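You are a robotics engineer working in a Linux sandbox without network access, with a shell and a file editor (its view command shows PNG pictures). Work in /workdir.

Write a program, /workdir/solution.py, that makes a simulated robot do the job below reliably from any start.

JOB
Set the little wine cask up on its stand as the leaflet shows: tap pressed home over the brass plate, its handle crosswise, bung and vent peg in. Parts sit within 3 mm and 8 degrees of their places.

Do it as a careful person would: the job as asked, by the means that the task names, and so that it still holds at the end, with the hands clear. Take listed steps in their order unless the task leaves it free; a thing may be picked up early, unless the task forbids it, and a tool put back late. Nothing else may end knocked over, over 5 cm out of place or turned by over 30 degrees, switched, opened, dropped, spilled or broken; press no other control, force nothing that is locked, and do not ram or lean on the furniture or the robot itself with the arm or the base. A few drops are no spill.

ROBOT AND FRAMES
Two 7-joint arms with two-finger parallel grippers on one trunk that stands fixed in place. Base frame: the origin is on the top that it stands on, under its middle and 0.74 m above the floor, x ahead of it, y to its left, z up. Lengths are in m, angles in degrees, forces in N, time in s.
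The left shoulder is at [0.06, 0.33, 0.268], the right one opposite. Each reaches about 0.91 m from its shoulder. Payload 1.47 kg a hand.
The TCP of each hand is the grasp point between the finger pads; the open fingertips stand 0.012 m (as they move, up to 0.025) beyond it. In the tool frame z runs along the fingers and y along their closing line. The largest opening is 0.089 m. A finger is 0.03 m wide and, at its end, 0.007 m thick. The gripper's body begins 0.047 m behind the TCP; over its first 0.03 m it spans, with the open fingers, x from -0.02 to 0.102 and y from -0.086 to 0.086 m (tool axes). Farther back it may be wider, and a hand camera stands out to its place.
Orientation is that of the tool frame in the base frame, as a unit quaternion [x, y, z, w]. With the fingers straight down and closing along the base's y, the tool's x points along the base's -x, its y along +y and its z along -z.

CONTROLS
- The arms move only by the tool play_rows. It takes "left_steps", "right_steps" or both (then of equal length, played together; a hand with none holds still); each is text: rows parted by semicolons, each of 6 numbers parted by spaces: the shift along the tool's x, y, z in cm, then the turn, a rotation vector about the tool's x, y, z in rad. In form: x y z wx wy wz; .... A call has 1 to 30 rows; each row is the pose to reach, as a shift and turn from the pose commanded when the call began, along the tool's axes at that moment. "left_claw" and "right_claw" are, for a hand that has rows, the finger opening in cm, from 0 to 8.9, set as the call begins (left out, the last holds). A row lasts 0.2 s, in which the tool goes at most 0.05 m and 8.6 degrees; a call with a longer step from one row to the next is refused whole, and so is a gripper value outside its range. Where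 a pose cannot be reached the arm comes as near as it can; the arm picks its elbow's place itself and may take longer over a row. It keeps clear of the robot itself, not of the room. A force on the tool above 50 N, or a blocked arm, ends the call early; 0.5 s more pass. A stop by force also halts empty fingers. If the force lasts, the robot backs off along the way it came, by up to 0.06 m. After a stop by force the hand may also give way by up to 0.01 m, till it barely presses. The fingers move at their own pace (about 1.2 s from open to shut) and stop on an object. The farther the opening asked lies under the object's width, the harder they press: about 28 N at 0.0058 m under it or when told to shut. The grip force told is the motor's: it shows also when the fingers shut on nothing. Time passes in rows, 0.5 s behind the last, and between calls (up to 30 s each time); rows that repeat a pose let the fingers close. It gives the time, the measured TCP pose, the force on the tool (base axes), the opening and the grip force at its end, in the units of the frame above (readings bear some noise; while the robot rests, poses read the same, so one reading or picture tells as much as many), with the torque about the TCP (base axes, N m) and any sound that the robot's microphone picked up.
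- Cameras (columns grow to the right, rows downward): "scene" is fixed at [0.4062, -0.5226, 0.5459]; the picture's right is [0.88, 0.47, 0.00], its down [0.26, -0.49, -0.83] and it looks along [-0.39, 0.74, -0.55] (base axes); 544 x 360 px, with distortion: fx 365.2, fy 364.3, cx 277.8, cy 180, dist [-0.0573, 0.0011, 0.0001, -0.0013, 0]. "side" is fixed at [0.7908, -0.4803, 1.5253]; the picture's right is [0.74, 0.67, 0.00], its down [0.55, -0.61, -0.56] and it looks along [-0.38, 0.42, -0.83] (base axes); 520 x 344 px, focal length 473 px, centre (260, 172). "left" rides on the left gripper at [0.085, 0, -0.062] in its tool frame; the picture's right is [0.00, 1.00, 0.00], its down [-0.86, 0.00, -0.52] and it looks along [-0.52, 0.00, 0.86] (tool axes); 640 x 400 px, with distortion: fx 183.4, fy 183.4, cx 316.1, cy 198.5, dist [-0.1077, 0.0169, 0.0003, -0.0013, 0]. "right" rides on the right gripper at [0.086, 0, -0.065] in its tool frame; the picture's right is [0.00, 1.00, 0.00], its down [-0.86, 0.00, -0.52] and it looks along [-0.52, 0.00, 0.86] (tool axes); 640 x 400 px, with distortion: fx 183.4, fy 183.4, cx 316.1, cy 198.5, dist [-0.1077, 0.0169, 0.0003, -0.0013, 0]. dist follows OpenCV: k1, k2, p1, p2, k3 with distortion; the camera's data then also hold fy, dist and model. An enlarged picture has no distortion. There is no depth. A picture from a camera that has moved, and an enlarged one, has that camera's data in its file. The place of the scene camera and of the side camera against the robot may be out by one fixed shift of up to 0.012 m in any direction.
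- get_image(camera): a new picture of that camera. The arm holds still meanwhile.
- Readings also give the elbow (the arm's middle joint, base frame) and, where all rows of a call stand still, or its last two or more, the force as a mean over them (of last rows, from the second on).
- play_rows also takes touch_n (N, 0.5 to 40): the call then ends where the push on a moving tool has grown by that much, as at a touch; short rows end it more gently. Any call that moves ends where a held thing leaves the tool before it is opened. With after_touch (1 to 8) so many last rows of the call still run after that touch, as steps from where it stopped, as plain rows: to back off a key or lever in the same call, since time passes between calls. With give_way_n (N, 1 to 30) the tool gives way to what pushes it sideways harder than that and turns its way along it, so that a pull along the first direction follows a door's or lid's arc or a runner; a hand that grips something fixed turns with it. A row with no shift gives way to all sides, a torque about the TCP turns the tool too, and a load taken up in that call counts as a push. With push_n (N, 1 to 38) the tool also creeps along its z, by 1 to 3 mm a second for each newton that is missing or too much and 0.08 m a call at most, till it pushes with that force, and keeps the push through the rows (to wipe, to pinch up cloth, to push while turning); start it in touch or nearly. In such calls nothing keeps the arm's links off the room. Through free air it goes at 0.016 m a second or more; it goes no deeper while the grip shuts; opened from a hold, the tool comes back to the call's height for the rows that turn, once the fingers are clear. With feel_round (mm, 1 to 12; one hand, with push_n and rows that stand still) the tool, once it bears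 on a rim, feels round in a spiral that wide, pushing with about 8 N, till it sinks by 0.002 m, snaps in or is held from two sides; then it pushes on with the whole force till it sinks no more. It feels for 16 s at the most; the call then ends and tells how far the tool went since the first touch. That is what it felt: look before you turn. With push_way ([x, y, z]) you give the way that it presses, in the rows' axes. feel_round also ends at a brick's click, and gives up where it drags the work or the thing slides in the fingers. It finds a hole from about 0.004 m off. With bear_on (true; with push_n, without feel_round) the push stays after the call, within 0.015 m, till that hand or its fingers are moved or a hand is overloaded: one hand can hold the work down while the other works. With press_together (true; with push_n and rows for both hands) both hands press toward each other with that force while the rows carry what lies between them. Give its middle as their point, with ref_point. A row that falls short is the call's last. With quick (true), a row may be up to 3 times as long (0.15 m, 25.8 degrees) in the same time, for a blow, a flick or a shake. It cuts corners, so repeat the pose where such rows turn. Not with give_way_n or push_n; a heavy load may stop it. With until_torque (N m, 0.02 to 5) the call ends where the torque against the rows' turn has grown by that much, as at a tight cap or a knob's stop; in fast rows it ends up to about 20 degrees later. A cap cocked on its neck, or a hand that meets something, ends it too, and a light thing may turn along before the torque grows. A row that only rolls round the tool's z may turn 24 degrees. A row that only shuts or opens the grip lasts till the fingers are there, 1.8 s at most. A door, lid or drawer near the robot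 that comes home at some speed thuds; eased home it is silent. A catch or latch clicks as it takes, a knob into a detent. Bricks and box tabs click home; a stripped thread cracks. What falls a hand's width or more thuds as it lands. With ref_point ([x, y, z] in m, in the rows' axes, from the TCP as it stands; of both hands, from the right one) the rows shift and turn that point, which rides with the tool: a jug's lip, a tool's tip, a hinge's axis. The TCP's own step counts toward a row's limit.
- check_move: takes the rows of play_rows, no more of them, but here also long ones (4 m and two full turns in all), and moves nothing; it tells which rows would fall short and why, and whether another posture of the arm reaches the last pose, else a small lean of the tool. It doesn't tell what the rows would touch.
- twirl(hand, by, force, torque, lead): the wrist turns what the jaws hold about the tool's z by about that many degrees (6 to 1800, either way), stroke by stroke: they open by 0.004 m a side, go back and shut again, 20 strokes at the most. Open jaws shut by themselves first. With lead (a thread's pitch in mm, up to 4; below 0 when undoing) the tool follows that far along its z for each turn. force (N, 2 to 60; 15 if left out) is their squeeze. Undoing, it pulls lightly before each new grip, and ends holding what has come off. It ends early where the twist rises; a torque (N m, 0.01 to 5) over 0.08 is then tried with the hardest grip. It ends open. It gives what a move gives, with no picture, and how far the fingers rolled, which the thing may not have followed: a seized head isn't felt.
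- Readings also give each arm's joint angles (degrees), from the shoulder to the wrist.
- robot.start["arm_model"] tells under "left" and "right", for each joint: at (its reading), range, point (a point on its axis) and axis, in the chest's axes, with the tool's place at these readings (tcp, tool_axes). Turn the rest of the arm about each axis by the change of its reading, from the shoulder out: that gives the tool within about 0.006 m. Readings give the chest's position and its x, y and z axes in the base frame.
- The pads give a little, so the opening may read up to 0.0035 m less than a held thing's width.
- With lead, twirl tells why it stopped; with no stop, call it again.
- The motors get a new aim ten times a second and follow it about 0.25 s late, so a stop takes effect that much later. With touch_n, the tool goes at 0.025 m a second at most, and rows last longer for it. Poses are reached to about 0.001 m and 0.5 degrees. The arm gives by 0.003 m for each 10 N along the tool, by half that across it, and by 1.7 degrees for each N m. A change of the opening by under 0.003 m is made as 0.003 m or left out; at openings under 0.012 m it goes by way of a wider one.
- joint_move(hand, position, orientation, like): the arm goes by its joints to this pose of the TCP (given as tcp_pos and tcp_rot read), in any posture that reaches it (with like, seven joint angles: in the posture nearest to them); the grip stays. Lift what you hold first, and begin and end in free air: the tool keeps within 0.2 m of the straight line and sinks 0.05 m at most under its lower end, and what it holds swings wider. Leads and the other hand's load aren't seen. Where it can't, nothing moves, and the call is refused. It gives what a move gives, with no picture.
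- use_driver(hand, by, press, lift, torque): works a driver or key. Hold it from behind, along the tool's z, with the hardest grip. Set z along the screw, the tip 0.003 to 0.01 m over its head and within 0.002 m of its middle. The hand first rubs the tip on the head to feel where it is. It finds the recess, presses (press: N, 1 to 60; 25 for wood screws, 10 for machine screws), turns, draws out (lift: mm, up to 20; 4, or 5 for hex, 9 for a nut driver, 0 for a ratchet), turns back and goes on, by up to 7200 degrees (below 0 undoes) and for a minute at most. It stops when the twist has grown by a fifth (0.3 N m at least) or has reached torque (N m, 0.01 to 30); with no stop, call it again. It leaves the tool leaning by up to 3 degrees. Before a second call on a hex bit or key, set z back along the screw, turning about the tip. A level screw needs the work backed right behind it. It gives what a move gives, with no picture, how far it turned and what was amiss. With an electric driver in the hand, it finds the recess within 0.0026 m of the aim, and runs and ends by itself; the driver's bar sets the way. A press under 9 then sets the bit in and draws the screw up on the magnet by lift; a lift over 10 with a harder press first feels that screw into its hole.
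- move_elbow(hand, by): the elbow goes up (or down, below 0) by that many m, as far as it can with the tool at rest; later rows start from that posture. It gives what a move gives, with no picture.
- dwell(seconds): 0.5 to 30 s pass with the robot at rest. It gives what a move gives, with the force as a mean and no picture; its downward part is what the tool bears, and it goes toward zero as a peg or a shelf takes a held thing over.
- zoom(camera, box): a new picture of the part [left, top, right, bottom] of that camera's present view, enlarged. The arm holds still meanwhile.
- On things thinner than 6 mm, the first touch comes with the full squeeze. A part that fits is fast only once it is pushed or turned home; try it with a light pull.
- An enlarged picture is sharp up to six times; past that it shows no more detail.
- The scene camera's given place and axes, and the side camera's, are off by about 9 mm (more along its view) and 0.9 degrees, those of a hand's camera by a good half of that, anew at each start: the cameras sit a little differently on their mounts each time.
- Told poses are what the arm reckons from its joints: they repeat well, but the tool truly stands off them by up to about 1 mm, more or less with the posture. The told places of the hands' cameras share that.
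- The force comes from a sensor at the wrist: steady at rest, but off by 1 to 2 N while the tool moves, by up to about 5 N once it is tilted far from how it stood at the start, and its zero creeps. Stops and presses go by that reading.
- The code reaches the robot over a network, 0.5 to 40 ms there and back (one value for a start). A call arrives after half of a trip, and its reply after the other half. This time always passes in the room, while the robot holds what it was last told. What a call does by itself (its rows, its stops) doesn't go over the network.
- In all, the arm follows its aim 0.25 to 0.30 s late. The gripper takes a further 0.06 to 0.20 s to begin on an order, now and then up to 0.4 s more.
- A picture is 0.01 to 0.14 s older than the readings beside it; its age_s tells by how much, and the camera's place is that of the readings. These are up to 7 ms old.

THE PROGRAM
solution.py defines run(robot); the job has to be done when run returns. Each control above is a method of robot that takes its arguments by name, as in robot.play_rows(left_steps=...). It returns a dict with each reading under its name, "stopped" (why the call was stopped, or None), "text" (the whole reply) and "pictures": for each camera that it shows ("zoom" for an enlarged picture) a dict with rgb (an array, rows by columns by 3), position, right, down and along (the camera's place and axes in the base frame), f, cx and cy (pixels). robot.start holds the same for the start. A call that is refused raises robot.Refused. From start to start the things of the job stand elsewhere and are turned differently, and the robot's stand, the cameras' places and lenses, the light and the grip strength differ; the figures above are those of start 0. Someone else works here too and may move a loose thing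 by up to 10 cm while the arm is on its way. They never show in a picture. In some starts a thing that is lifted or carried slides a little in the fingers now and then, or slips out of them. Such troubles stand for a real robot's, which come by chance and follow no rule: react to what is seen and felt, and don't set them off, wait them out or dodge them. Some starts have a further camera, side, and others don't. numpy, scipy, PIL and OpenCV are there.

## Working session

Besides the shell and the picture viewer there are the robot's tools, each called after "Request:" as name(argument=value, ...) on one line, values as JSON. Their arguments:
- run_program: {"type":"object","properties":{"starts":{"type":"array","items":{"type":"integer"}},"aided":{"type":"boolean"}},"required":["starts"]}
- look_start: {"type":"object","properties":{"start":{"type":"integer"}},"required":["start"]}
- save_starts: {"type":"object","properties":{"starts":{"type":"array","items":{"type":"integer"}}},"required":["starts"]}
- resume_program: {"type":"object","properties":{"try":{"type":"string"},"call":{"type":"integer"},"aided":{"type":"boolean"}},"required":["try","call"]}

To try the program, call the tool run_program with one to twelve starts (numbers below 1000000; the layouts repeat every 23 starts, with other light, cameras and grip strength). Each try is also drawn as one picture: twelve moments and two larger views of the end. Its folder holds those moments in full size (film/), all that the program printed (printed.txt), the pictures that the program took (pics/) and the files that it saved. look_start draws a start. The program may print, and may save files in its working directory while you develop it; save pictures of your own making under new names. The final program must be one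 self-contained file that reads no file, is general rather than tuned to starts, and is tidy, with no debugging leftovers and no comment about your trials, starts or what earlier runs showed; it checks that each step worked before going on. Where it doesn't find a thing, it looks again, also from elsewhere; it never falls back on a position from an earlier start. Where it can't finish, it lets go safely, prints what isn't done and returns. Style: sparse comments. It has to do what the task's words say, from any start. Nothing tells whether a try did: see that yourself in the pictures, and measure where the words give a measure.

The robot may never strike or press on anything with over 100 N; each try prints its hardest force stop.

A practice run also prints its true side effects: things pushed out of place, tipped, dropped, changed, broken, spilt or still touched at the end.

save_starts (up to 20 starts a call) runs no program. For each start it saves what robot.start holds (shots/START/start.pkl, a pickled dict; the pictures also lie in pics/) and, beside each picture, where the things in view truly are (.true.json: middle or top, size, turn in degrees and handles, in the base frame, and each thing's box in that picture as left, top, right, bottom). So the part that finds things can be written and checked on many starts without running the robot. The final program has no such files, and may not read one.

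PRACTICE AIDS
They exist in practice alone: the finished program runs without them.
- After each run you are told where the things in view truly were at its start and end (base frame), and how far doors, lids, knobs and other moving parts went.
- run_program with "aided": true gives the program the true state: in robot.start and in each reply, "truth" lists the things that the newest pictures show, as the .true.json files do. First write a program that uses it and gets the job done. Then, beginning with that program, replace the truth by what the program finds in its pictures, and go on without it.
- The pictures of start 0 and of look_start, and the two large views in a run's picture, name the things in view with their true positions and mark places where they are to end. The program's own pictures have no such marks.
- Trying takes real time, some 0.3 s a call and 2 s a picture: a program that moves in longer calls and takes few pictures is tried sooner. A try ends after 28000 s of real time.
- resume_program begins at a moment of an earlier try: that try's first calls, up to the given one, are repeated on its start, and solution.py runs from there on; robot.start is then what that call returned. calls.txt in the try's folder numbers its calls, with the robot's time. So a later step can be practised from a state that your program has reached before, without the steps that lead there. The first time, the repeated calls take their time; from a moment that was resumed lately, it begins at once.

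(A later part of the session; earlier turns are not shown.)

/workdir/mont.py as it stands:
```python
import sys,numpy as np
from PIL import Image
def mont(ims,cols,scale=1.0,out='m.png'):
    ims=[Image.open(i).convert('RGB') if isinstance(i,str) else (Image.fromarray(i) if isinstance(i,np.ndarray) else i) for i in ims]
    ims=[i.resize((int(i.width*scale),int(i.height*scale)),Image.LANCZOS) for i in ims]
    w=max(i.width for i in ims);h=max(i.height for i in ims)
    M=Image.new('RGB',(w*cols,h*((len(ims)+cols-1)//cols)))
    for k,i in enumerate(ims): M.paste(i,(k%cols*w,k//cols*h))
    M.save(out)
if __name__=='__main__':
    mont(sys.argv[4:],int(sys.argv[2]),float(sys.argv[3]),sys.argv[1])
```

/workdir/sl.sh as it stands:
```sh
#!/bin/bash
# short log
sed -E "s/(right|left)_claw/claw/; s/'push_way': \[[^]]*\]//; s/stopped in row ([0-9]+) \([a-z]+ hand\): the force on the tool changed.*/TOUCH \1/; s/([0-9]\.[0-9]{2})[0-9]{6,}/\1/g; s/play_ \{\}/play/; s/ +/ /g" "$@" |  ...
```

View /workdir/runs/022_start22/film.png

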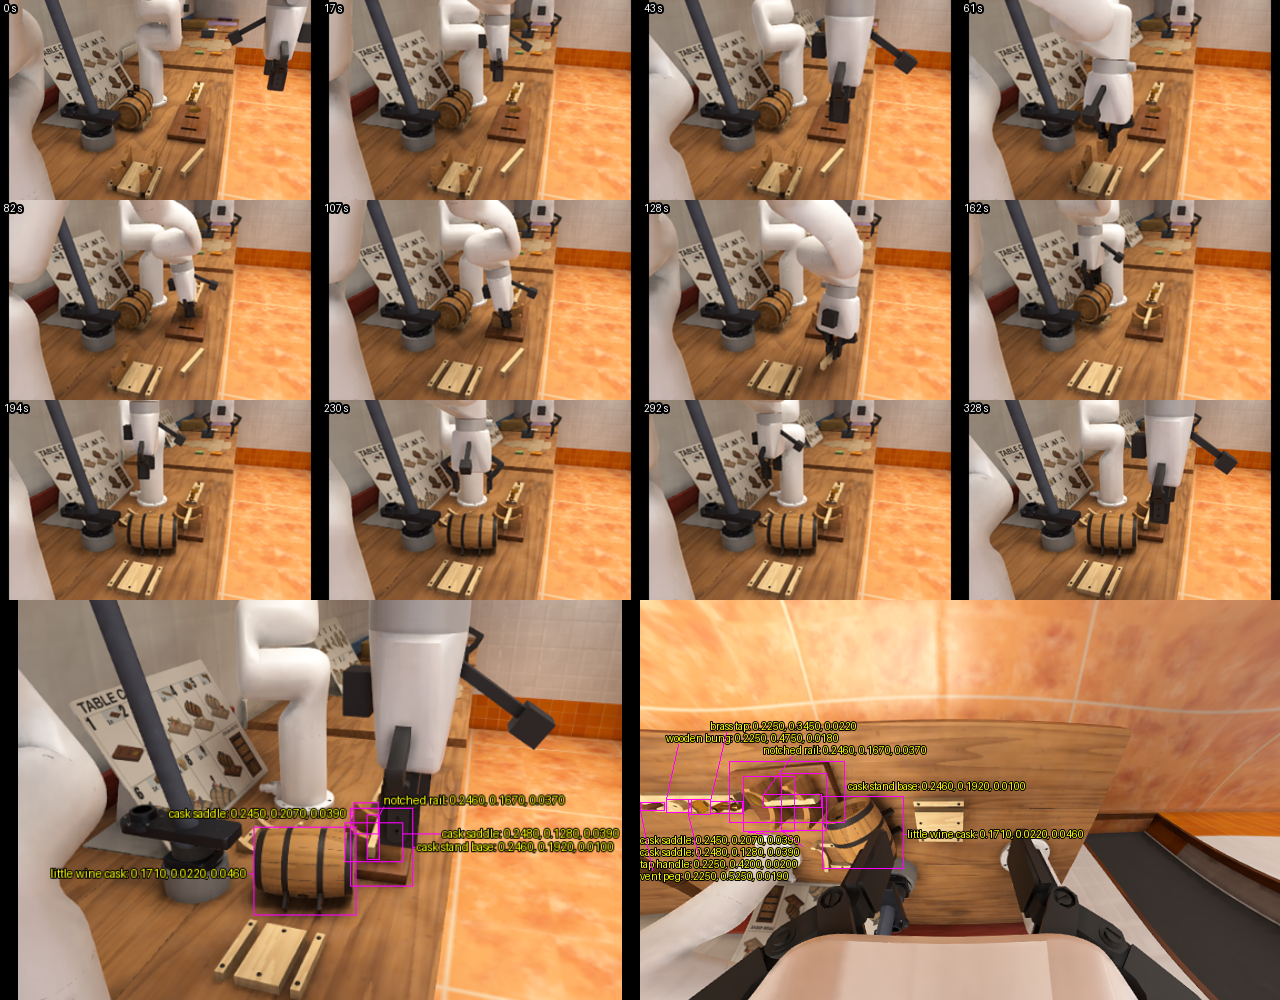

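```bash
cd /workdir; awk '/>> set_tap/,/!! set_tap/' runs/022_start18/log.txt | grep -v "fit.* tap views" | ./sl.sh | cut -c1-200 | sed -n '1,200p' | grep -n "" | awk -F: '$1>=8' | cut -d: -f2- | head -90
```

```text
 #135 t=182.6 r joint {} (295.3 34.9 224.4 | yaw -72.82 tilt 169.69) F [0.1 1. 0.3] M [-0.15 0. 0.02] op 64.8/0N [ 31. -12. 21. 131. 15. 55. 117.]
 #136 t=183.6 r play (295.3 35.2 200.2 | yaw -72.60 tilt 169.77) F [-0.2 0.6 0.3] M [-0.1 -0.04 0.02] op 64.8/0N 
 #137 t=188.1 r play_ {'touch_n': 5} (295.0 35.2 100.0 | yaw -72.66 tilt 169.69) F [-0.2 0.5 -0.2] M [-0.07 -0.04 0.01] op 64.4/0N 
 #138 t=189.5 r play (289.3 54.1 99.9 | yaw -72.66 tilt 169.69) F [ 0. -0.4 0.3] M [-0.08 -0.08 -0.03] op 64.8/0N 
>> insert_tap #138
 #139 t=191.2 l play_ {'claw': 2.9} (243.8 445.1 159.9 | yaw 59.75 tilt 179.89) F [ 0. -0.5 -0.4] M [0.07 0.02 0. ] op 28.9/0N 
 #140 t=192.6 l play (243.1 445.1 224.5 | yaw 59.75 tilt 179.89) F [ 0. -0.3 0. ] M [0.04 0.01 0.01] op 28.9/0N 
 #141 t=195.1 l joint {} (225.6 257.0 224.1 | yaw 97.14 tilt 170.30) F [0. 0. 0.1] M [-0.01 0.03 0.01] op 28.9/0N [ 71. -43. -33. 147. 162. -64. -32.]
 #142 t=196.4 l play (226.0 257.9 154.7 | yaw 96.98 tilt 170.39) F [0. 0. 0.4] M [0.01 0.02 0.01] op 28.9/0N 
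 fit092 cask head views [143] (262.2 138.4 103.8 | yaw 107.32 tilt 0.43) m 0.87 moved [0.15 0.80 -0.23 | 0.37 0.01 0.02]
>> take tap #143
>> locate tap #143
 #144 t=197.9 l play (225.9 257.1 224.8 | yaw 97.14 tilt 170.30) F [ 0. -0.2 -0.2] M [0.01 0.02 0.01] op 28.9/0N 
 #145 t=199.7 l joint {} (225.0 378.7 223.9 | yaw 79.74 tilt 164.02) F [ 0. -0.1 0. ] M [0.01 0.02 0.01] op 28.9/0N [ 48. -45. -51. 142. 162. -72. -87.]
 #146 t=201.7 l play (225.2 378.6 97.5 | yaw 79.74 tilt 164.02) F [0. 0. 0.6] M [0.02 0.01 0.01] op 28.9/0N 
 #148 t=202.8 l play (225.9 376.5 72.2 | yaw 79.74 tilt 164.02) F [-0.2 -0.1 0.4] M [ 0.03 -0.01 0.02] op 28.9/0N 
 #149 t=204.4 l play_ {'touch_n': 5} (225.3 376.9 46.6 | yaw 79.74 tilt 164.02) F [ 0.1 -0.3 0.1] M [0.02 0.04 0. ] op 28.9/0N 
 #150 t=205.9 l play_ {'claw': 0} (225.9 376.8 47.1 | yaw 79.74 tilt 164.02) F [1.8 0. 0.1] M [ 0.01 -0.06 0.04] op 18.1/28N 
 #151 t=208.3 l play_ {'touch_n': 15} (225.4 376.5 71.5 | yaw 79.74 tilt 164.02) F [-0.3 -0.6 -0.5] M [ 0.09 -0.02 0.02] op 18.1/28N 
 #152 t=210.5 l play (225.5 376.6 218.2 | yaw 79.74 tilt 164.02) F [-0.1 -0.2 -0.7] M [0.02 0.02 0. ] op 18.1/28N 
 #153 t=212.2 l joint {} (223.5 267.6 217.7 | yaw 97.28 tilt 166.33) F [-0.1 0.1 -0.3] M [-0.01 0.02 0.01] op 18.1/28N [ 67. -48. -35. 149. 162. -63. -37.]
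 #154 t=214.0 l play (223.5 267.7 102.1 | yaw 97.38 tilt 166.27) F [-0.2 -0.2 -0.4] M [0.05 0. 0.02] op 18.1/27N 
 #156 t=217.6 l play (228.9 256.1 101.2 | yaw 97.41 tilt 165.69) F [-0.3 0. -0.3] M [ 0.01 -0.01 0.02] op 18.1/28N 
 #157 t=222.0 l play_ {'touch_n': 4} (232.7 241.6 100.6 | yaw 97.41 tilt 165.69) F [-0.3 0.4 -0.4] M [0.05 0.02 0.02] op 18.1/28N TOUCH 19
 #158 t=223.4 l play_ {'claw': 2.6} (232.9 241.6 101.9 | yaw 97.41 tilt 165.69) F [-0.2 -0.5 -0.1] M [0.07 0. 0.02] op 25.9/0N 
>> drive_tap #158
 #159 t=224.9 l play (226.5 263.1 101.9 | yaw 97.34 tilt 170.34) F [-0.2 -0.2 -0.1] M [ 0.03 -0.01 0.02] op 25.9/0N 
 #160 t=226.3 l play_ {'claw': 0} (226.5 263.3 102.9 | yaw 97.34 tilt 170.34) F [-0.2 -0.2 0.2] M [ 0.02 -0.01 0.02] op 0.0/22N 
 #161 t=228.3 l play_ {'touch_n': 3} (227.8 258.2 102.8 | yaw 97.34 tilt 170.34) F [-0.3 1. 0.6] M [0.04 0.03 0. ] op 0.0/22N TOUCH 7
 #162 t=229.3 l play (227.8 258.1 102.7 | yaw 97.26 tilt 170.43) F [-1. 2.4 0.6] M [0.08 0. 0.01] op 0.0/22N 
 #163 t=230.2 l play (228.2 257.3 102.6 | yaw 97.43 tilt 170.67) F [-2. 6.7 1.3] M [0.15 0.04 0.01] op 0.0/22N 
 #164 t=231.2 l play (228.0 256.9 102.2 | yaw 97.44 tilt 170.91) F [-2.4 9.6 1.7] M [0.21 0.04 0.03] op 0.0/22N 
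 #165 t=232.1 l play (227.7 256.8 102.0 | yaw 97.44 tilt 171.16) F [-2.5 12.2 2.2] M [0.25 0.04 0.03] op 0.0/22N 
 #166 t=233.1 l play (228.0 256.6 101.6 | yaw 97.45 tilt 171.32) F [-4. 15.9 2.5] M [0.31 0.04 0.03] op 0.0/23N 
 #167 t=234.0 l play (227.3 255.8 101.8 | yaw 97.45 tilt 171.56) F [-4.5 18. 2.1] M [0.42 0.07 0.03] op 0.0/22N 
 #168 t=235.0 l play (227.5 255.3 101.8 | yaw 97.53 tilt 171.81) F [-5.6 21.7 2.3] M [0.49 0.09 0.03] op 0.0/22N 
 #169 t=236.7 l play (228.7 254.3 103.9 | yaw 97.53 tilt 171.57) F [-5.1 23.5 10.6] M [0.35 0.03 0.05] op 0.0/22N 
 HEARD snap
 #170 t=237.7 l play (228.4 255.5 103.8 | yaw 97.44 tilt 171.00) F [-4.1 12.8 6.5] M [0.21 0.07 0.01] op 0.0/22N 
 #171 t=238.6 l play (228.4 256.0 103.6 | yaw 97.27 tilt 170.51) F [-2.9 5.4 4.2] M [0.11 0. 0.01] op 0.0/22N 
 #172 t=239.6 l play (229.0 257.3 102.9 | yaw 97.34 tilt 170.34) F [-0.7 0.7 0.5] M [0.08 0. 0.02] op 0.0/22N 
 #173 t=240.5 l play (227.3 261.9 102.6 | yaw 97.34 tilt 170.17) F [-0.4 -0.6 0. ] M [ 0.08 -0.03 0.02] op 0.0/22N stopped in row 2 (right hand): the held thing left the tool; the commanded pose is no
!! drive_tap the left hand was stopped on its way
 #174 t=241.8 r play (292.9 42.9 100.0 | yaw -72.81 tilt 169.62) F [0. 0.8 0.3] M [-0.12 -0.01 0.02] op 65.1/0N 
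 #175 t=243.5 r play (292.0 42.9 200.3 | yaw -72.80 tilt 169.64) F [-0.5 0.5 -0.1] M [-0.07 -0.09 0. ] op 65.5/0N 
!! set_tap the left hand was stopped on its way
>> set_tap #175
>> brace #175
 #176 t=245.1 l play (227.1 262.1 199.1 | yaw 97.33 tilt 170.17) F [-0.3 -0.3 -0.1] M [ 0.04 -0.02 0.01] op 0.0/21N 
 #177 t=246.9 l joint {} (263.2 431.7 224.5 | yaw 92.43 tilt 170.18) F [-0.1 -0.5 -0.2] M [0.06 0. 0.01] op 0.0/22N [ 44. -35. -56. 134. 160. -68. -86.]
 #178 t=248.4 l joint {} (299.7 600.1 249.7 | yaw 89.84 tilt 179.84) F [-0.1 -0.1 0. ] M [0.01 0. 0.02] op 0.0/22N [ 67. -31. -91. 107. 148. -76. -105.]
>> locate cask #178
 #179 t=249.3 r play (292.2 42.0 224.0 | yaw -72.80 tilt 169.64) F [0. 0.6 0.1] M [-0.08 -0.02 0.01] op 65.1/0N 
 #180 t=251.4 r joint {} (262.3 138.1 240.6 | yaw 17.36 tilt 179.42) F [0.1 0.7 0. ] M [-0.09 -0.01 0. ] op 65.1/0N [ 38. 8. 30. 106. -4. 67. 52.]
 fit122 cask views [181] (263.4 137.8 103.9 | yaw 107.27 tilt 0.18) m 0.85 moved [-0.91 -0.93 0.08 | -0.12 0.23 -0.05]
 fit123 base views [182] (255.7 162.0 0.1 | yaw 107.21 tilt 0.05) m 0.88 moved [-0.14 -0.28 -0.01 | -0.01 0.02 0.01]
 #183 t=253.8 r joint {} (295.7 34.4 224.4 | yaw -72.70 tilt 169.87) F [0.3 0.3 0.1] M [-0.04 0.02 0.02] op 65.1/0N [ 30. -12. 22. 131. 16. 55. 116.]
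 #184 t=254.7 r play (295.2 34.9 200.6 | yaw -72.79 tilt 169.88) F [-0.2 0.8 0.1] M [-0.11 -0.03 0.01] op 65.1/0N 
 #185 t=259.2 r play_ {'touch_n': 5} (295.3 34.7 100.4 | yaw -72.79 tilt 169.88) F [0. 0.6 0.4] M [-0.1 -0.02 0.03] op 65.1/0N 
 #186 t=260.6 r play (289.4 53.6 99.9 | yaw -72.79 tilt 169.88) F [ 0.7 -0.4 -0.1] M [-0.07 0.02 0.01] op 65.1/0N 
>> drive_tap #186
 #187 t=262.1 l joint {} (262.1 436.0 222.6 | yaw 91.68 tilt 170.12) F [-0.1 0. 0.2] M [-0.01 0.01 0.01] op 0.0/22N [ 43. -36. -56. 135. 159. -67. -87.]
 #188 t=264.0 l joint {} (225.0 272.0 196.4 | yaw 96.98 tilt 170.07) F [-0.1 -0.3 0. ] M [0.05 0.02 0.01] op 0.0/22N [ 66. -43. -35. 151. 161. -60. -37.]
 #189 t=265.5 l play (224.5 271.8 102.5 | yaw 96.99 tilt 169.99) F [-0.1 -0.2 0.1] M [0.03 0.01 0.01] op 0.0/22N 
 #190 t=266.5 l play (227.6 263.0 102.5 | yaw 96.98 tilt 170.07) F [-0.2 0. -0.1] M [-0.01 -0.01 0.02] op 0.0/22N 
 #191 t=267.4 l play_ {'claw': 0} (227.9 262.2 102.2 | yaw 96.99 tilt 169.99) F [-0.3 -0.3 0. ] M [ 0.03 -0.01 0.02] op 0.0/22N 
 #192 t=269.8 l play_ {'touch_n': 3} (229.7 257.2 101.9 | yaw 96.99 tilt 169.99) F [-0.1 0.4 0. ] M [0.03 0.03 0.01] op 0.0/22N TOUCH 9
 #193 t=270.7 l play (229.6 257.0 102.2 | yaw 97.07 tilt 170.32) F [-1.3 4.3 0.4] M [0.08 0.01 0.02] op 0.0/22N 
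 #194 t=271.7 l play (229.3 256.7 102.2 | yaw 97.08 tilt 170.49) F [-0.9 8.3 1.2] M [ 0.15 -0.01 0.04] op 0.0/22N 
 #195 t=272.6 l play (229.4 256.2 102.1 | yaw 97.24 tilt 170.66) F [-1.2 12. 1.9] M [0.23 0.01 0.05] op 0.0/22N 
 #196 t=273.6 l play (229.3 256.1 102.1 | yaw 97.25 tilt 170.90) F [-1.5 14.1 2.7] M [ 0.26 -0.01 0.05] op 0.0/22N 
 #197 t=275.1 l play (229.4 255.4 102.1 | yaw 97.24 tilt 171.06) F [-2.2 16.9 2.7] M [ 0.32 -0.03 0.05] op 0.0/22N 
 #198 t=276.1 l play (229.5 255.2 102.2 | yaw 97.25 tilt 171.31) F [-2.9 20.5 4. ] M [ 0.34 -0.03 0.06] op 0.0/22N 
 #199 t=277.0 l play (229.4 255.4 102.3 | yaw 97.17 tilt 171.48) F [-3.7 23.5 5.3] M [0.41 0. 0.04] op 0.0/22N 
 #200 t=278.0 l play (229.4 255.3 102.4 | yaw 97.17 tilt 171.64) F [-3.3 27.3 5.7] M [0.45 0.01 0.06] op 0.0/22N 
 #201 t=278.9 l play (229.3 254.7 102.2 | yaw 97.33 tilt 171.97) F [-3.3 30.7 5.6] M [0.53 0.03 0.08] op 0.0/22N 
 #202 t=279.9 l play (229.3 254.5 102.2 | yaw 97.34 tilt 172.13) F [-3.9 33.3 6.4] M [0.59 0.04 0.08] op 0.0/22N 
 #203 t=282.1 l play (229.1 254.3 102.4 | yaw 97.35 tilt 172.21) F [-4.6 35.1 5.9] M [0.61 0.07 0.07] op 0.0/22N 
 #204 t=283.6 l play (229.5 253.9 101.5 | yaw 97.35 tilt 172.54) F [-4.4 37.1 4. ] M [0.72 0.07 0.1 ] op 0.0/23N 
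 #205 t=285.2 l play (229.0 254.1 102.6 | yaw 97.35 tilt 172.70) F [-7.3 39.6 7.7] M [0.71 0.13 0.08] op 0.0/22N 
 #206 t=286.8 l play (228.9 254.2 102.6 | yaw 97.35 tilt 172.78) F [-7.3 40.3 8.9] M [ 0.72 -0.01 0.08] op 0.0/23N 
 #207 t=288.4 l play (229.2 255.0 102.5 | yaw 97.86 tilt 172.93) F [0.1 3. 0.8] M [ 0.08 -0.01 0.03] op 0.0/22N stopped in row 2 (right hand): the force on the tool passed its limit at 52 N (the readi
 #208 t=289.3 l play (229.0 254.6 102.6 | yaw 97.93 tilt 173.18) F [0.2 6.6 1.7] M [0.17 0.01 0.04] op 0.0/22N 
 #209 t=290.3 l play (228.7 254.4 102.8 | yaw 97.93 tilt 173.34) F [-0.1 9.4 2.2] M [ 0.2 -0.01 0.04] op 0.0/22N 
 #210 t=291.2 l play (228.7 254.3 102.9 | yaw 97.93 tilt 173.57) F [-0.3 12.2 2.6] M [ 0.3 -0.02 0.05] op 0.0/22N 
 #211 t=292.2 l play (228.9 254.0 102.9 | yaw 97.93 tilt 173.81) F [-0.9 16.9 3.6] M [0.34 0. 0.05] op 0.0/22N 
 #212 t=293.6 l play (229.9 253.4 102.6 | yaw 97.94 tilt 173.79) F [-0.8 18.4 5.6] M [0.31 0.02 0.06] op 0.0/22N 
 #213 t=294.6 l play (229.7 253.3 102.7 | yaw 98.02 tilt 173.96) F [-0.3 21.2 4.4] M [ 0.38 -0.02 0.07] op 0.0/22N 
 #214 t=295.6 l play (229.7 253.1 102.8 | yaw 97.94 tilt 174.27) F [-1. 25.1 5.2] M [0.46 0. 0.08] op 0.0/22N 
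 #215 t=296.5 l play (229.7 253.0 102.8 | yaw 98.01 tilt 174.43) F [-1.7 27.4 5.6] M [0.51 0.02 0.07] op 0.0/22N 
```

```bash
cd /workdir; grep -n -E "fit.*(cask|base) views|>> (take|centre)|== after (set_tap|centre)" runs/022_start16/log.txt | tail -32 | cut -c1-170; echo; sed -n '/#83 /,/#96 /p' runs/022_start19/log.txt | ./sl.sh | cut -c1-180
```

```text
340:  fit123 cask views [222] (202.1 146.7 104.1 | yaw 85.00 tilt 0.34) m 0.84 moved [0.38 0.76 0.68 | 0.35 0.74 -0.08]
341:>> take bung #222
394:  fit132 cask views [268] (202.2 146.4 104.1 | yaw 84.99 tilt 0.44) m 0.82 moved [-0.36 -0.21 -0.01 | 0.03 0.09 -0.02]
396:>> take vent peg #269
439:>> centre_cask  #305
444:  fit142 cask views [309] (202.5 145.2 103.5 | yaw 85.29 tilt 0.34) m 0.86 moved [-1.14 -0.36 -0.56 | -0.49 -0.30 0.30]
445:  fit143 base views [310] (204.7 171.5 -0.4 | yaw 84.65 tilt 0.13) m 0.95 moved [0.23 0.03 -0.01 | 0.00 0.02 -0.03]
446:>> take cask #310
450:  fit144 cask views [313] (202.2 145.0 103.5 | yaw 85.30 tilt 0.34) m 0.87 moved [-0.24 0.24 0.01 | -0.00 0.00 0.01]
459:  fit145 cask views [321] (202.1 144.7 103.5 | yaw 85.16 tilt 0.41) m 0.86 moved [-2.76 0.02 -0.67 | -0.12 0.02 0.20]
460:  fit146 base views [322] (204.5 171.3 -0.4 | yaw 84.69 tilt 0.15) m 0.95 moved [-0.25 0.18 -0.05 | 0.01 0.02 0.04]
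461:>> take cask #322
464:  fit147 cask views [324] (202.4 144.5 103.7 | yaw 85.18 tilt 0.43) m 0.85 moved [-0.19 -0.32 0.19 | -0.01 0.02 0.02]
473:  fit148 cask views [332] (202.1 144.1 103.6 | yaw 84.97 tilt 0.36) m 0.86 moved [-2.84 0.45 -0.53 | 0.06 0.21 0.24]
474:  fit149 base views [333] (204.6 171.1 -0.4 | yaw 84.71 tilt 0.16) m 0.94 moved [-0.14 -0.12 0.02 | 0.01 0.02 0.02]
475:>> take cask #333
478:  fit150 cask views [335] (202.0 144.5 103.5 | yaw 85.01 tilt 0.39) m 0.85 moved [0.36 0.11 -0.11 | -0.04 0.01 0.04]
487:  fit151 cask views [343] (202.3 144.6 103.5 | yaw 84.90 tilt 0.31) m 0.86 moved [-1.05 -0.28 -0.43 | 0.07 -0.06 0.28]
488:  fit152 base views [344] (204.9 171.5 -0.4 | yaw 84.69 tilt 0.17) m 0.96 moved [0.36 -0.21 -0.00 | 0.01 0.02 -0.02]
490:== after centre_cask  #344 saddle [0.49 -0.42 -0.40 | -0.16 0.18 0.03] saddle [0.52 -0.78 -0.23 | -0.02 0.11 0.29] rail [-0.87 0.35 -0.72 | 0.02 0.25 0.16] cask [-2.2
491:>> centre_cask  #344
494:  fit153 cask views [346] (202.1 144.8 103.7 | yaw 84.90 tilt 0.30) m 0.86 moved [0.12 0.20 0.19 | -0.00 -0.01 0.00]
495:  fit154 base views [347] (204.7 171.7 -0.4 | yaw 84.68 tilt 0.19) m 0.96 moved [0.15 0.21 0.01 | 0.00 0.02 -0.01]
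496:>> take cask #347
499:  fit155 cask views [349] (202.1 144.8 103.6 | yaw 84.89 tilt 0.30) m 0.86 moved [0.02 0.01 -0.06 | 0.01 0.00 -0.01]
508:  fit156 cask views [357] (202.0 144.6 103.7 | yaw 84.92 tilt 0.32) m 0.85 moved [-1.92 -0.09 -0.53 | -0.07 -0.08 -0.04]
509:  fit157 base views [358] (204.5 171.4 -0.4 | yaw 84.68 tilt 0.21) m 0.95 moved [-0.27 0.10 -0.01 | 0.00 0.02 -0.00]
510:>> take cask #358
513:  fit158 cask views [360] (202.1 144.6 103.5 | yaw 84.93 tilt 0.29) m 0.85 moved [0.00 -0.09 -0.22 | 0.03 -0.02 0.01]
522:  fit159 cask views [368] (202.2 144.7 103.5 | yaw 84.93 tilt 0.33) m 0.86 moved [-1.76 0.04 -0.19 | 0.04 -0.24 -0.03]
523:  fit160 base views [369] (204.8 171.3 -0.5 | yaw 84.70 tilt 0.23) m 0.97 moved [-0.04 -0.26 -0.02 | 0.01 0.02 0.02]
525:== after centre_cask  #370 saddle [0.49 -0.42 -0.40 | -0.16 0.18 0.03] saddle [0.52 -0.78 -0.23 | -0.02 0.11 0.29] rail [-0.87 0.35 -0.72 | 0.02 0.25 0.16] cask [-2.1

 #83 t=121.7 r joint {} (203.7 147.9 121.9 | yaw 91.85 tilt 172.37) F [-0.1 -0.3 -0.4] M [ 0.05 -0.01 0. ] op 11.9/28N [ 52. 19. 24. 111. -12. 59. -10.]
 #84 t=123.3 r play (203.0 148.7 119.5 | yaw 91.85 tilt 172.37) F [-0.1 -0.3 -0.2] M [ 0.04 -0.01 0. ] op 11.9/28N 
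 fit046 rail views [85] (203.3 148.3 90.6 | yaw 91.74 tilt 0.57) m 0.93 moved [-0.74 -0.15 -0.48 | 0.15 -0.04 -0.14]
 fit047 rail views [85] (203.3 148.2 90.4 | yaw 91.73 tilt 0.51) m 0.93 moved [-0.85 -0.17 4.35 | 0.13 0.02 -0.15]
 fit048 rail views [85] (203.3 148.1 90.2 | yaw 91.73 tilt 0.47) m 0.93 moved [-0.93 -0.19 9.20 | 0.13 0.06 -0.15]
 fit049 rail views [85] (203.0 147.7 84.2 | yaw 91.75 tilt 3.75) m 0.76 moved [-1.26 0.06 8.19 | -0.01 -3.22 -0.14]
 fit050 base views [86] (203.4 174.3 -0.4 | yaw 91.71 tilt 0.45) m 0.76 moved [-0.34 -0.53 0.18 | 0.01 -0.02 -0.25]
>> lower rail #86
 #87 t=125.7 r play_ {'touch_n': 5} (203.2 149.5 88.3 | yaw 91.87 tilt 172.38) F [-0.1 -0.3 -0.1] M [0.04 0. 0.01] op 11.9/28N 
 #88 t=130.3 r play_ {'touch_n': 3} (204.0 150.2 62.5 | yaw 91.93 tilt 171.87) F [-0.2 -0.3 0.4] M [ 0.04 -0.02 0.01] op 11.9/28N TOUCH 21
 fit051 rail views [89] (204.6 149.5 33.5 | yaw 91.78 tilt 0.07) m 0.95 moved [-0.07 -0.28 -0.07 | 0.13 0.11 -0.05]
 #90 t=147.7 r play_ {'push_n': 10, 'feel_round': 2, } (204.5 151.0 60.8 | yaw 90.79 tilt 171.88) F [-0.7 -0.4 7.2] M [-0.32 0.02 0.08] op 11.9/28N 
 fit052 rail views [91] (204.9 150.3 31.8 | yaw 90.67 tilt 1.68) m 0.95 moved [-0.02 0.14 0.01 | -0.04 1.64 0.03]
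 #92 t=164.6 r play_ {'push_n': 10, 'feel_round': 2, } (204.4 150.7 59.4 | yaw 93.72 tilt 172.11) F [-3.2 1.7 6.8] M [-0.24 0.08 -0.19] op 11.9/28N 
 fit053 rail views [93] (205.0 149.8 31.0 | yaw 93.39 tilt 2.96) m 0.92 moved [-0.40 -0.06 0.58 | 0.04 1.52 -0.20]
 #94 t=167.3 r play (206.3 145.9 101.4 | yaw 91.83 tilt 175.23) F [-0.1 0. -0.3] M [ 0.01 -0.02 0.01] op 11.9/27N 
!! lower the rail did not go in
!! set_on_base the rail did not go in
== after set_on_base rail #94
>> set_on_base rail #94
 #95 t=168.2 r play (206.2 145.2 120.9 | yaw 91.84 tilt 175.16) F [ 0. 0. -0.3] M [-0.01 0. 0. ] op 11.9/28N 
 #96 t=169.1 r joint {} (202.8 148.4 122.0 | yaw 91.84 tilt 175.16) F [-0.2 -0.2 -0.1] M [ 0.03 -0.02 0.01] op 11.9/28N [ 50. 18. 26. 114. -12. 55. -10.]
```

```bash
cd /workdir; sed -n '439,474p' runs/022_start16/log.txt | ./sl.sh | cut -c1-180; grep -h "mount" runs/022_start16/log.txt; echo; for r in runs/02[12]_start*; do grep -B2 "HEARD snap" $r/log.txt | head -2 | sed -E 's/.*F \[([^]]*)\].*/\1/' | tr '\n' '|'; echo; done | grep . | awk -F'|' '{split($1,a," "); printf "%.0f ", sqrt(a[1]^2+a[2]^2)} END{print ""}'; cd runs/022_start16; python3 ../../mont.py ../../m.png 2 1.0 fit145_0.jpg fit146_0.jpg
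```

```text
>> centre_cask #305
 #306 t=398.8 l joint {} (263.8 381.7 248.9 | yaw 86.80 tilt 176.16) F [-0.1 -0.5 0. ] M [ 0.06 -0.02 0.01] op 30.0/0N [ 49. -37. -42. 136. 158. -72. -74.]
 #307 t=400.7 l joint {} (300.2 599.8 249.8 | yaw 90.08 tilt 180.00) F [-0.1 -0.6 0. ] M [ 0.08 -0.03 0. ] op 30.0/0N [ 67. -31. -91. 107. 148. -76. -105.]
>> locate cask #307
 #308 t=403.3 r joint {} (204.1 146.9 241.0 | yaw -5.04 tilt 179.49) F [-0.1 0.1 0.1] M [-0.02 -0.01 0. ] op 64.4/0N [ 38. 7. 37. 108. -4. 67. 82.]
 fit142 cask views [309] (202.5 145.2 103.5 | yaw 85.29 tilt 0.34) m 0.86 moved [-1.14 -0.36 -0.56 | -0.49 -0.30 0.30]
 fit143 base views [310] (204.7 171.5 -0.4 | yaw 84.65 tilt 0.13) m 0.95 moved [0.23 0.03 -0.01 | 0.00 0.02 -0.03]
>> take cask #310
 #311 t=405.8 r play_ {'claw': 7.8} (202.3 147.4 241.0 | yaw -4.93 tilt 179.53) F [-0.5 -0.2 0. ] M [ 0.02 -0.07 0. ] op 77.6/0N 
>> locate cask #311
 #312 t=406.6 r play (201.8 145.5 240.6 | yaw -4.47 tilt 179.59) F [-0.2 -0.3 0.1] M [ 0.05 -0.03 0.01] op 77.6/0N 
 fit144 cask views [313] (202.2 145.0 103.5 | yaw 85.30 tilt 0.34) m 0.87 moved [-0.24 0.24 0.01 | -0.00 0.00 0.01]
 #314 t=407.9 r play (201.8 145.1 210.1 | yaw -4.47 tilt 179.59) F [-0.1 0.2 0.3] M [-0.04 -0.02 0.01] op 77.6/0N 
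 #315 t=409.7 r play_ {'touch_n': 5} (202.6 145.2 180.9 | yaw -4.59 tilt 179.59) F [-0.3 -0.5 0.1] M [ 0.07 -0.04 0.01] op 77.6/0N 
 #316 t=411.8 r play_ {'claw': 0} (202.2 145.5 181.1 | yaw -4.70 tilt 179.53) F [1.6 1.3 2.7] M [ 0.06 -0.08 -0.02] op 54.0/27N 
 #317 t=413.6 r play (202.4 147.7 181.7 | yaw -5.04 tilt 179.59) F [-0.8 -1.9 0.8] M [-0.06 0.06 0.03] op 54.0/27N 
 #318 t=415.0 r play_ {'claw': 7.8} (202.4 147.2 181.6 | yaw -5.04 tilt 179.59) F [-0.2 0. 0. ] M [ 0.01 -0.03 0. ] op 77.6/0N 
 #319 t=416.1 r play (202.0 146.8 241.3 | yaw -5.04 tilt 179.64) F [-0.2 0.2 0.1] M [-0.03 -0.04 0. ] op 77.6/0N 
>> locate cask #319
 #320 t=416.9 r play (201.6 148.1 241.5 | yaw -5.04 tilt 179.59) F [-0.1 0.1 0.3] M [-0.02 -0.02 0.01] op 77.6/0N 
 fit145 cask views [321] (202.1 144.7 103.5 | yaw 85.16 tilt 0.41) m 0.86 moved [-2.76 0.02 -0.67 | -0.12 0.02 0.20]
 fit146 base views [322] (204.5 171.3 -0.4 | yaw 84.69 tilt 0.15) m 0.95 moved [-0.25 0.18 -0.05 | 0.01 0.02 0.04]
>> take cask #322
>> locate cask #322
 #323 t=418.0 r play (201.9 145.5 240.0 | yaw -5.04 tilt 179.59) F [-0.3 0.3 0. ] M [-0.05 -0.04 -0.01] op 77.6/0N 
 fit147 cask views [324] (202.4 144.5 103.7 | yaw 85.18 tilt 0.43) m 0.85 moved [-0.19 -0.32 0.19 | -0.01 0.02 0.02]
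 #325 t=419.2 r play (201.6 144.1 210.5 | yaw -5.04 tilt 179.51) F [-0.3 -0.2 0. ] M [ 0.03 -0.05 0. ] op 77.6/0N 
 #326 t=420.9 r play_ {'touch_n': 5} (201.8 144.8 180.4 | yaw -5.04 tilt 179.59) F [-0.3 -0.3 0. ] M [ 0.06 -0.04 0.01] op 77.6/0N 
 #327 t=422.7 r play_ {'claw': 0} (201.9 145.3 180.6 | yaw -4.93 tilt 179.68) F [-0.2 0.3 0. ] M [ 0. -0.03 -0.02] op 54.0/28N 
 #328 t=424.5 r play (202.4 147.1 181.1 | yaw -5.27 tilt 179.84) F [ 0. -1.9 0.4] M [-0.05 -0.06 0. ] op 54.0/28N 
 #329 t=425.8 r play_ {'claw': 7.8} (202.4 146.8 180.5 | yaw -5.27 tilt 179.84) F [-0.2 0. -0.3] M [ 0. -0.04 0.01] op 77.6/0N 
 #330 t=427.0 r play (202.0 146.7 240.7 | yaw -5.27 tilt 179.84) F [-0.6 -0.3 -0.1] M [ 0.04 -0.1 -0.01] op 77.6/0N 
>> locate cask #330
 #331 t=427.8 r play (202.2 146.7 241.5 | yaw -5.27 tilt 179.84) F [-0.3 0. -0.1] M [-0.01 -0.04 -0.01] op 77.6/0N 
 fit148 cask views [332] (202.1 144.1 103.6 | yaw 84.97 tilt 0.36) m 0.86 moved [-2.84 0.45 -0.53 | 0.06 0.21 0.24]
 fit149 base views [333] (204.6 171.1 -0.4 | yaw 84.71 tilt 0.16) m 0.94 moved [-0.14 -0.12 0.02 | 0.01 0.02 0.02]
  mount [-2.53 0.41 4.91 | 0.04 0.19 0.14] (205.2 171.2 0.0 | yaw 84.62 tilt 0.00) misfit 0.14
  mount [1.52 -1.17 -0.77 | 0.07 -0.54 -0.36] (205.1 172.2 0.0 | yaw 84.34 tilt 0.00) misfit 0.25

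23 21 27 18 21 18 15 20 14 19 18 18 15 15 22 24 20 16 17 22 26 
```

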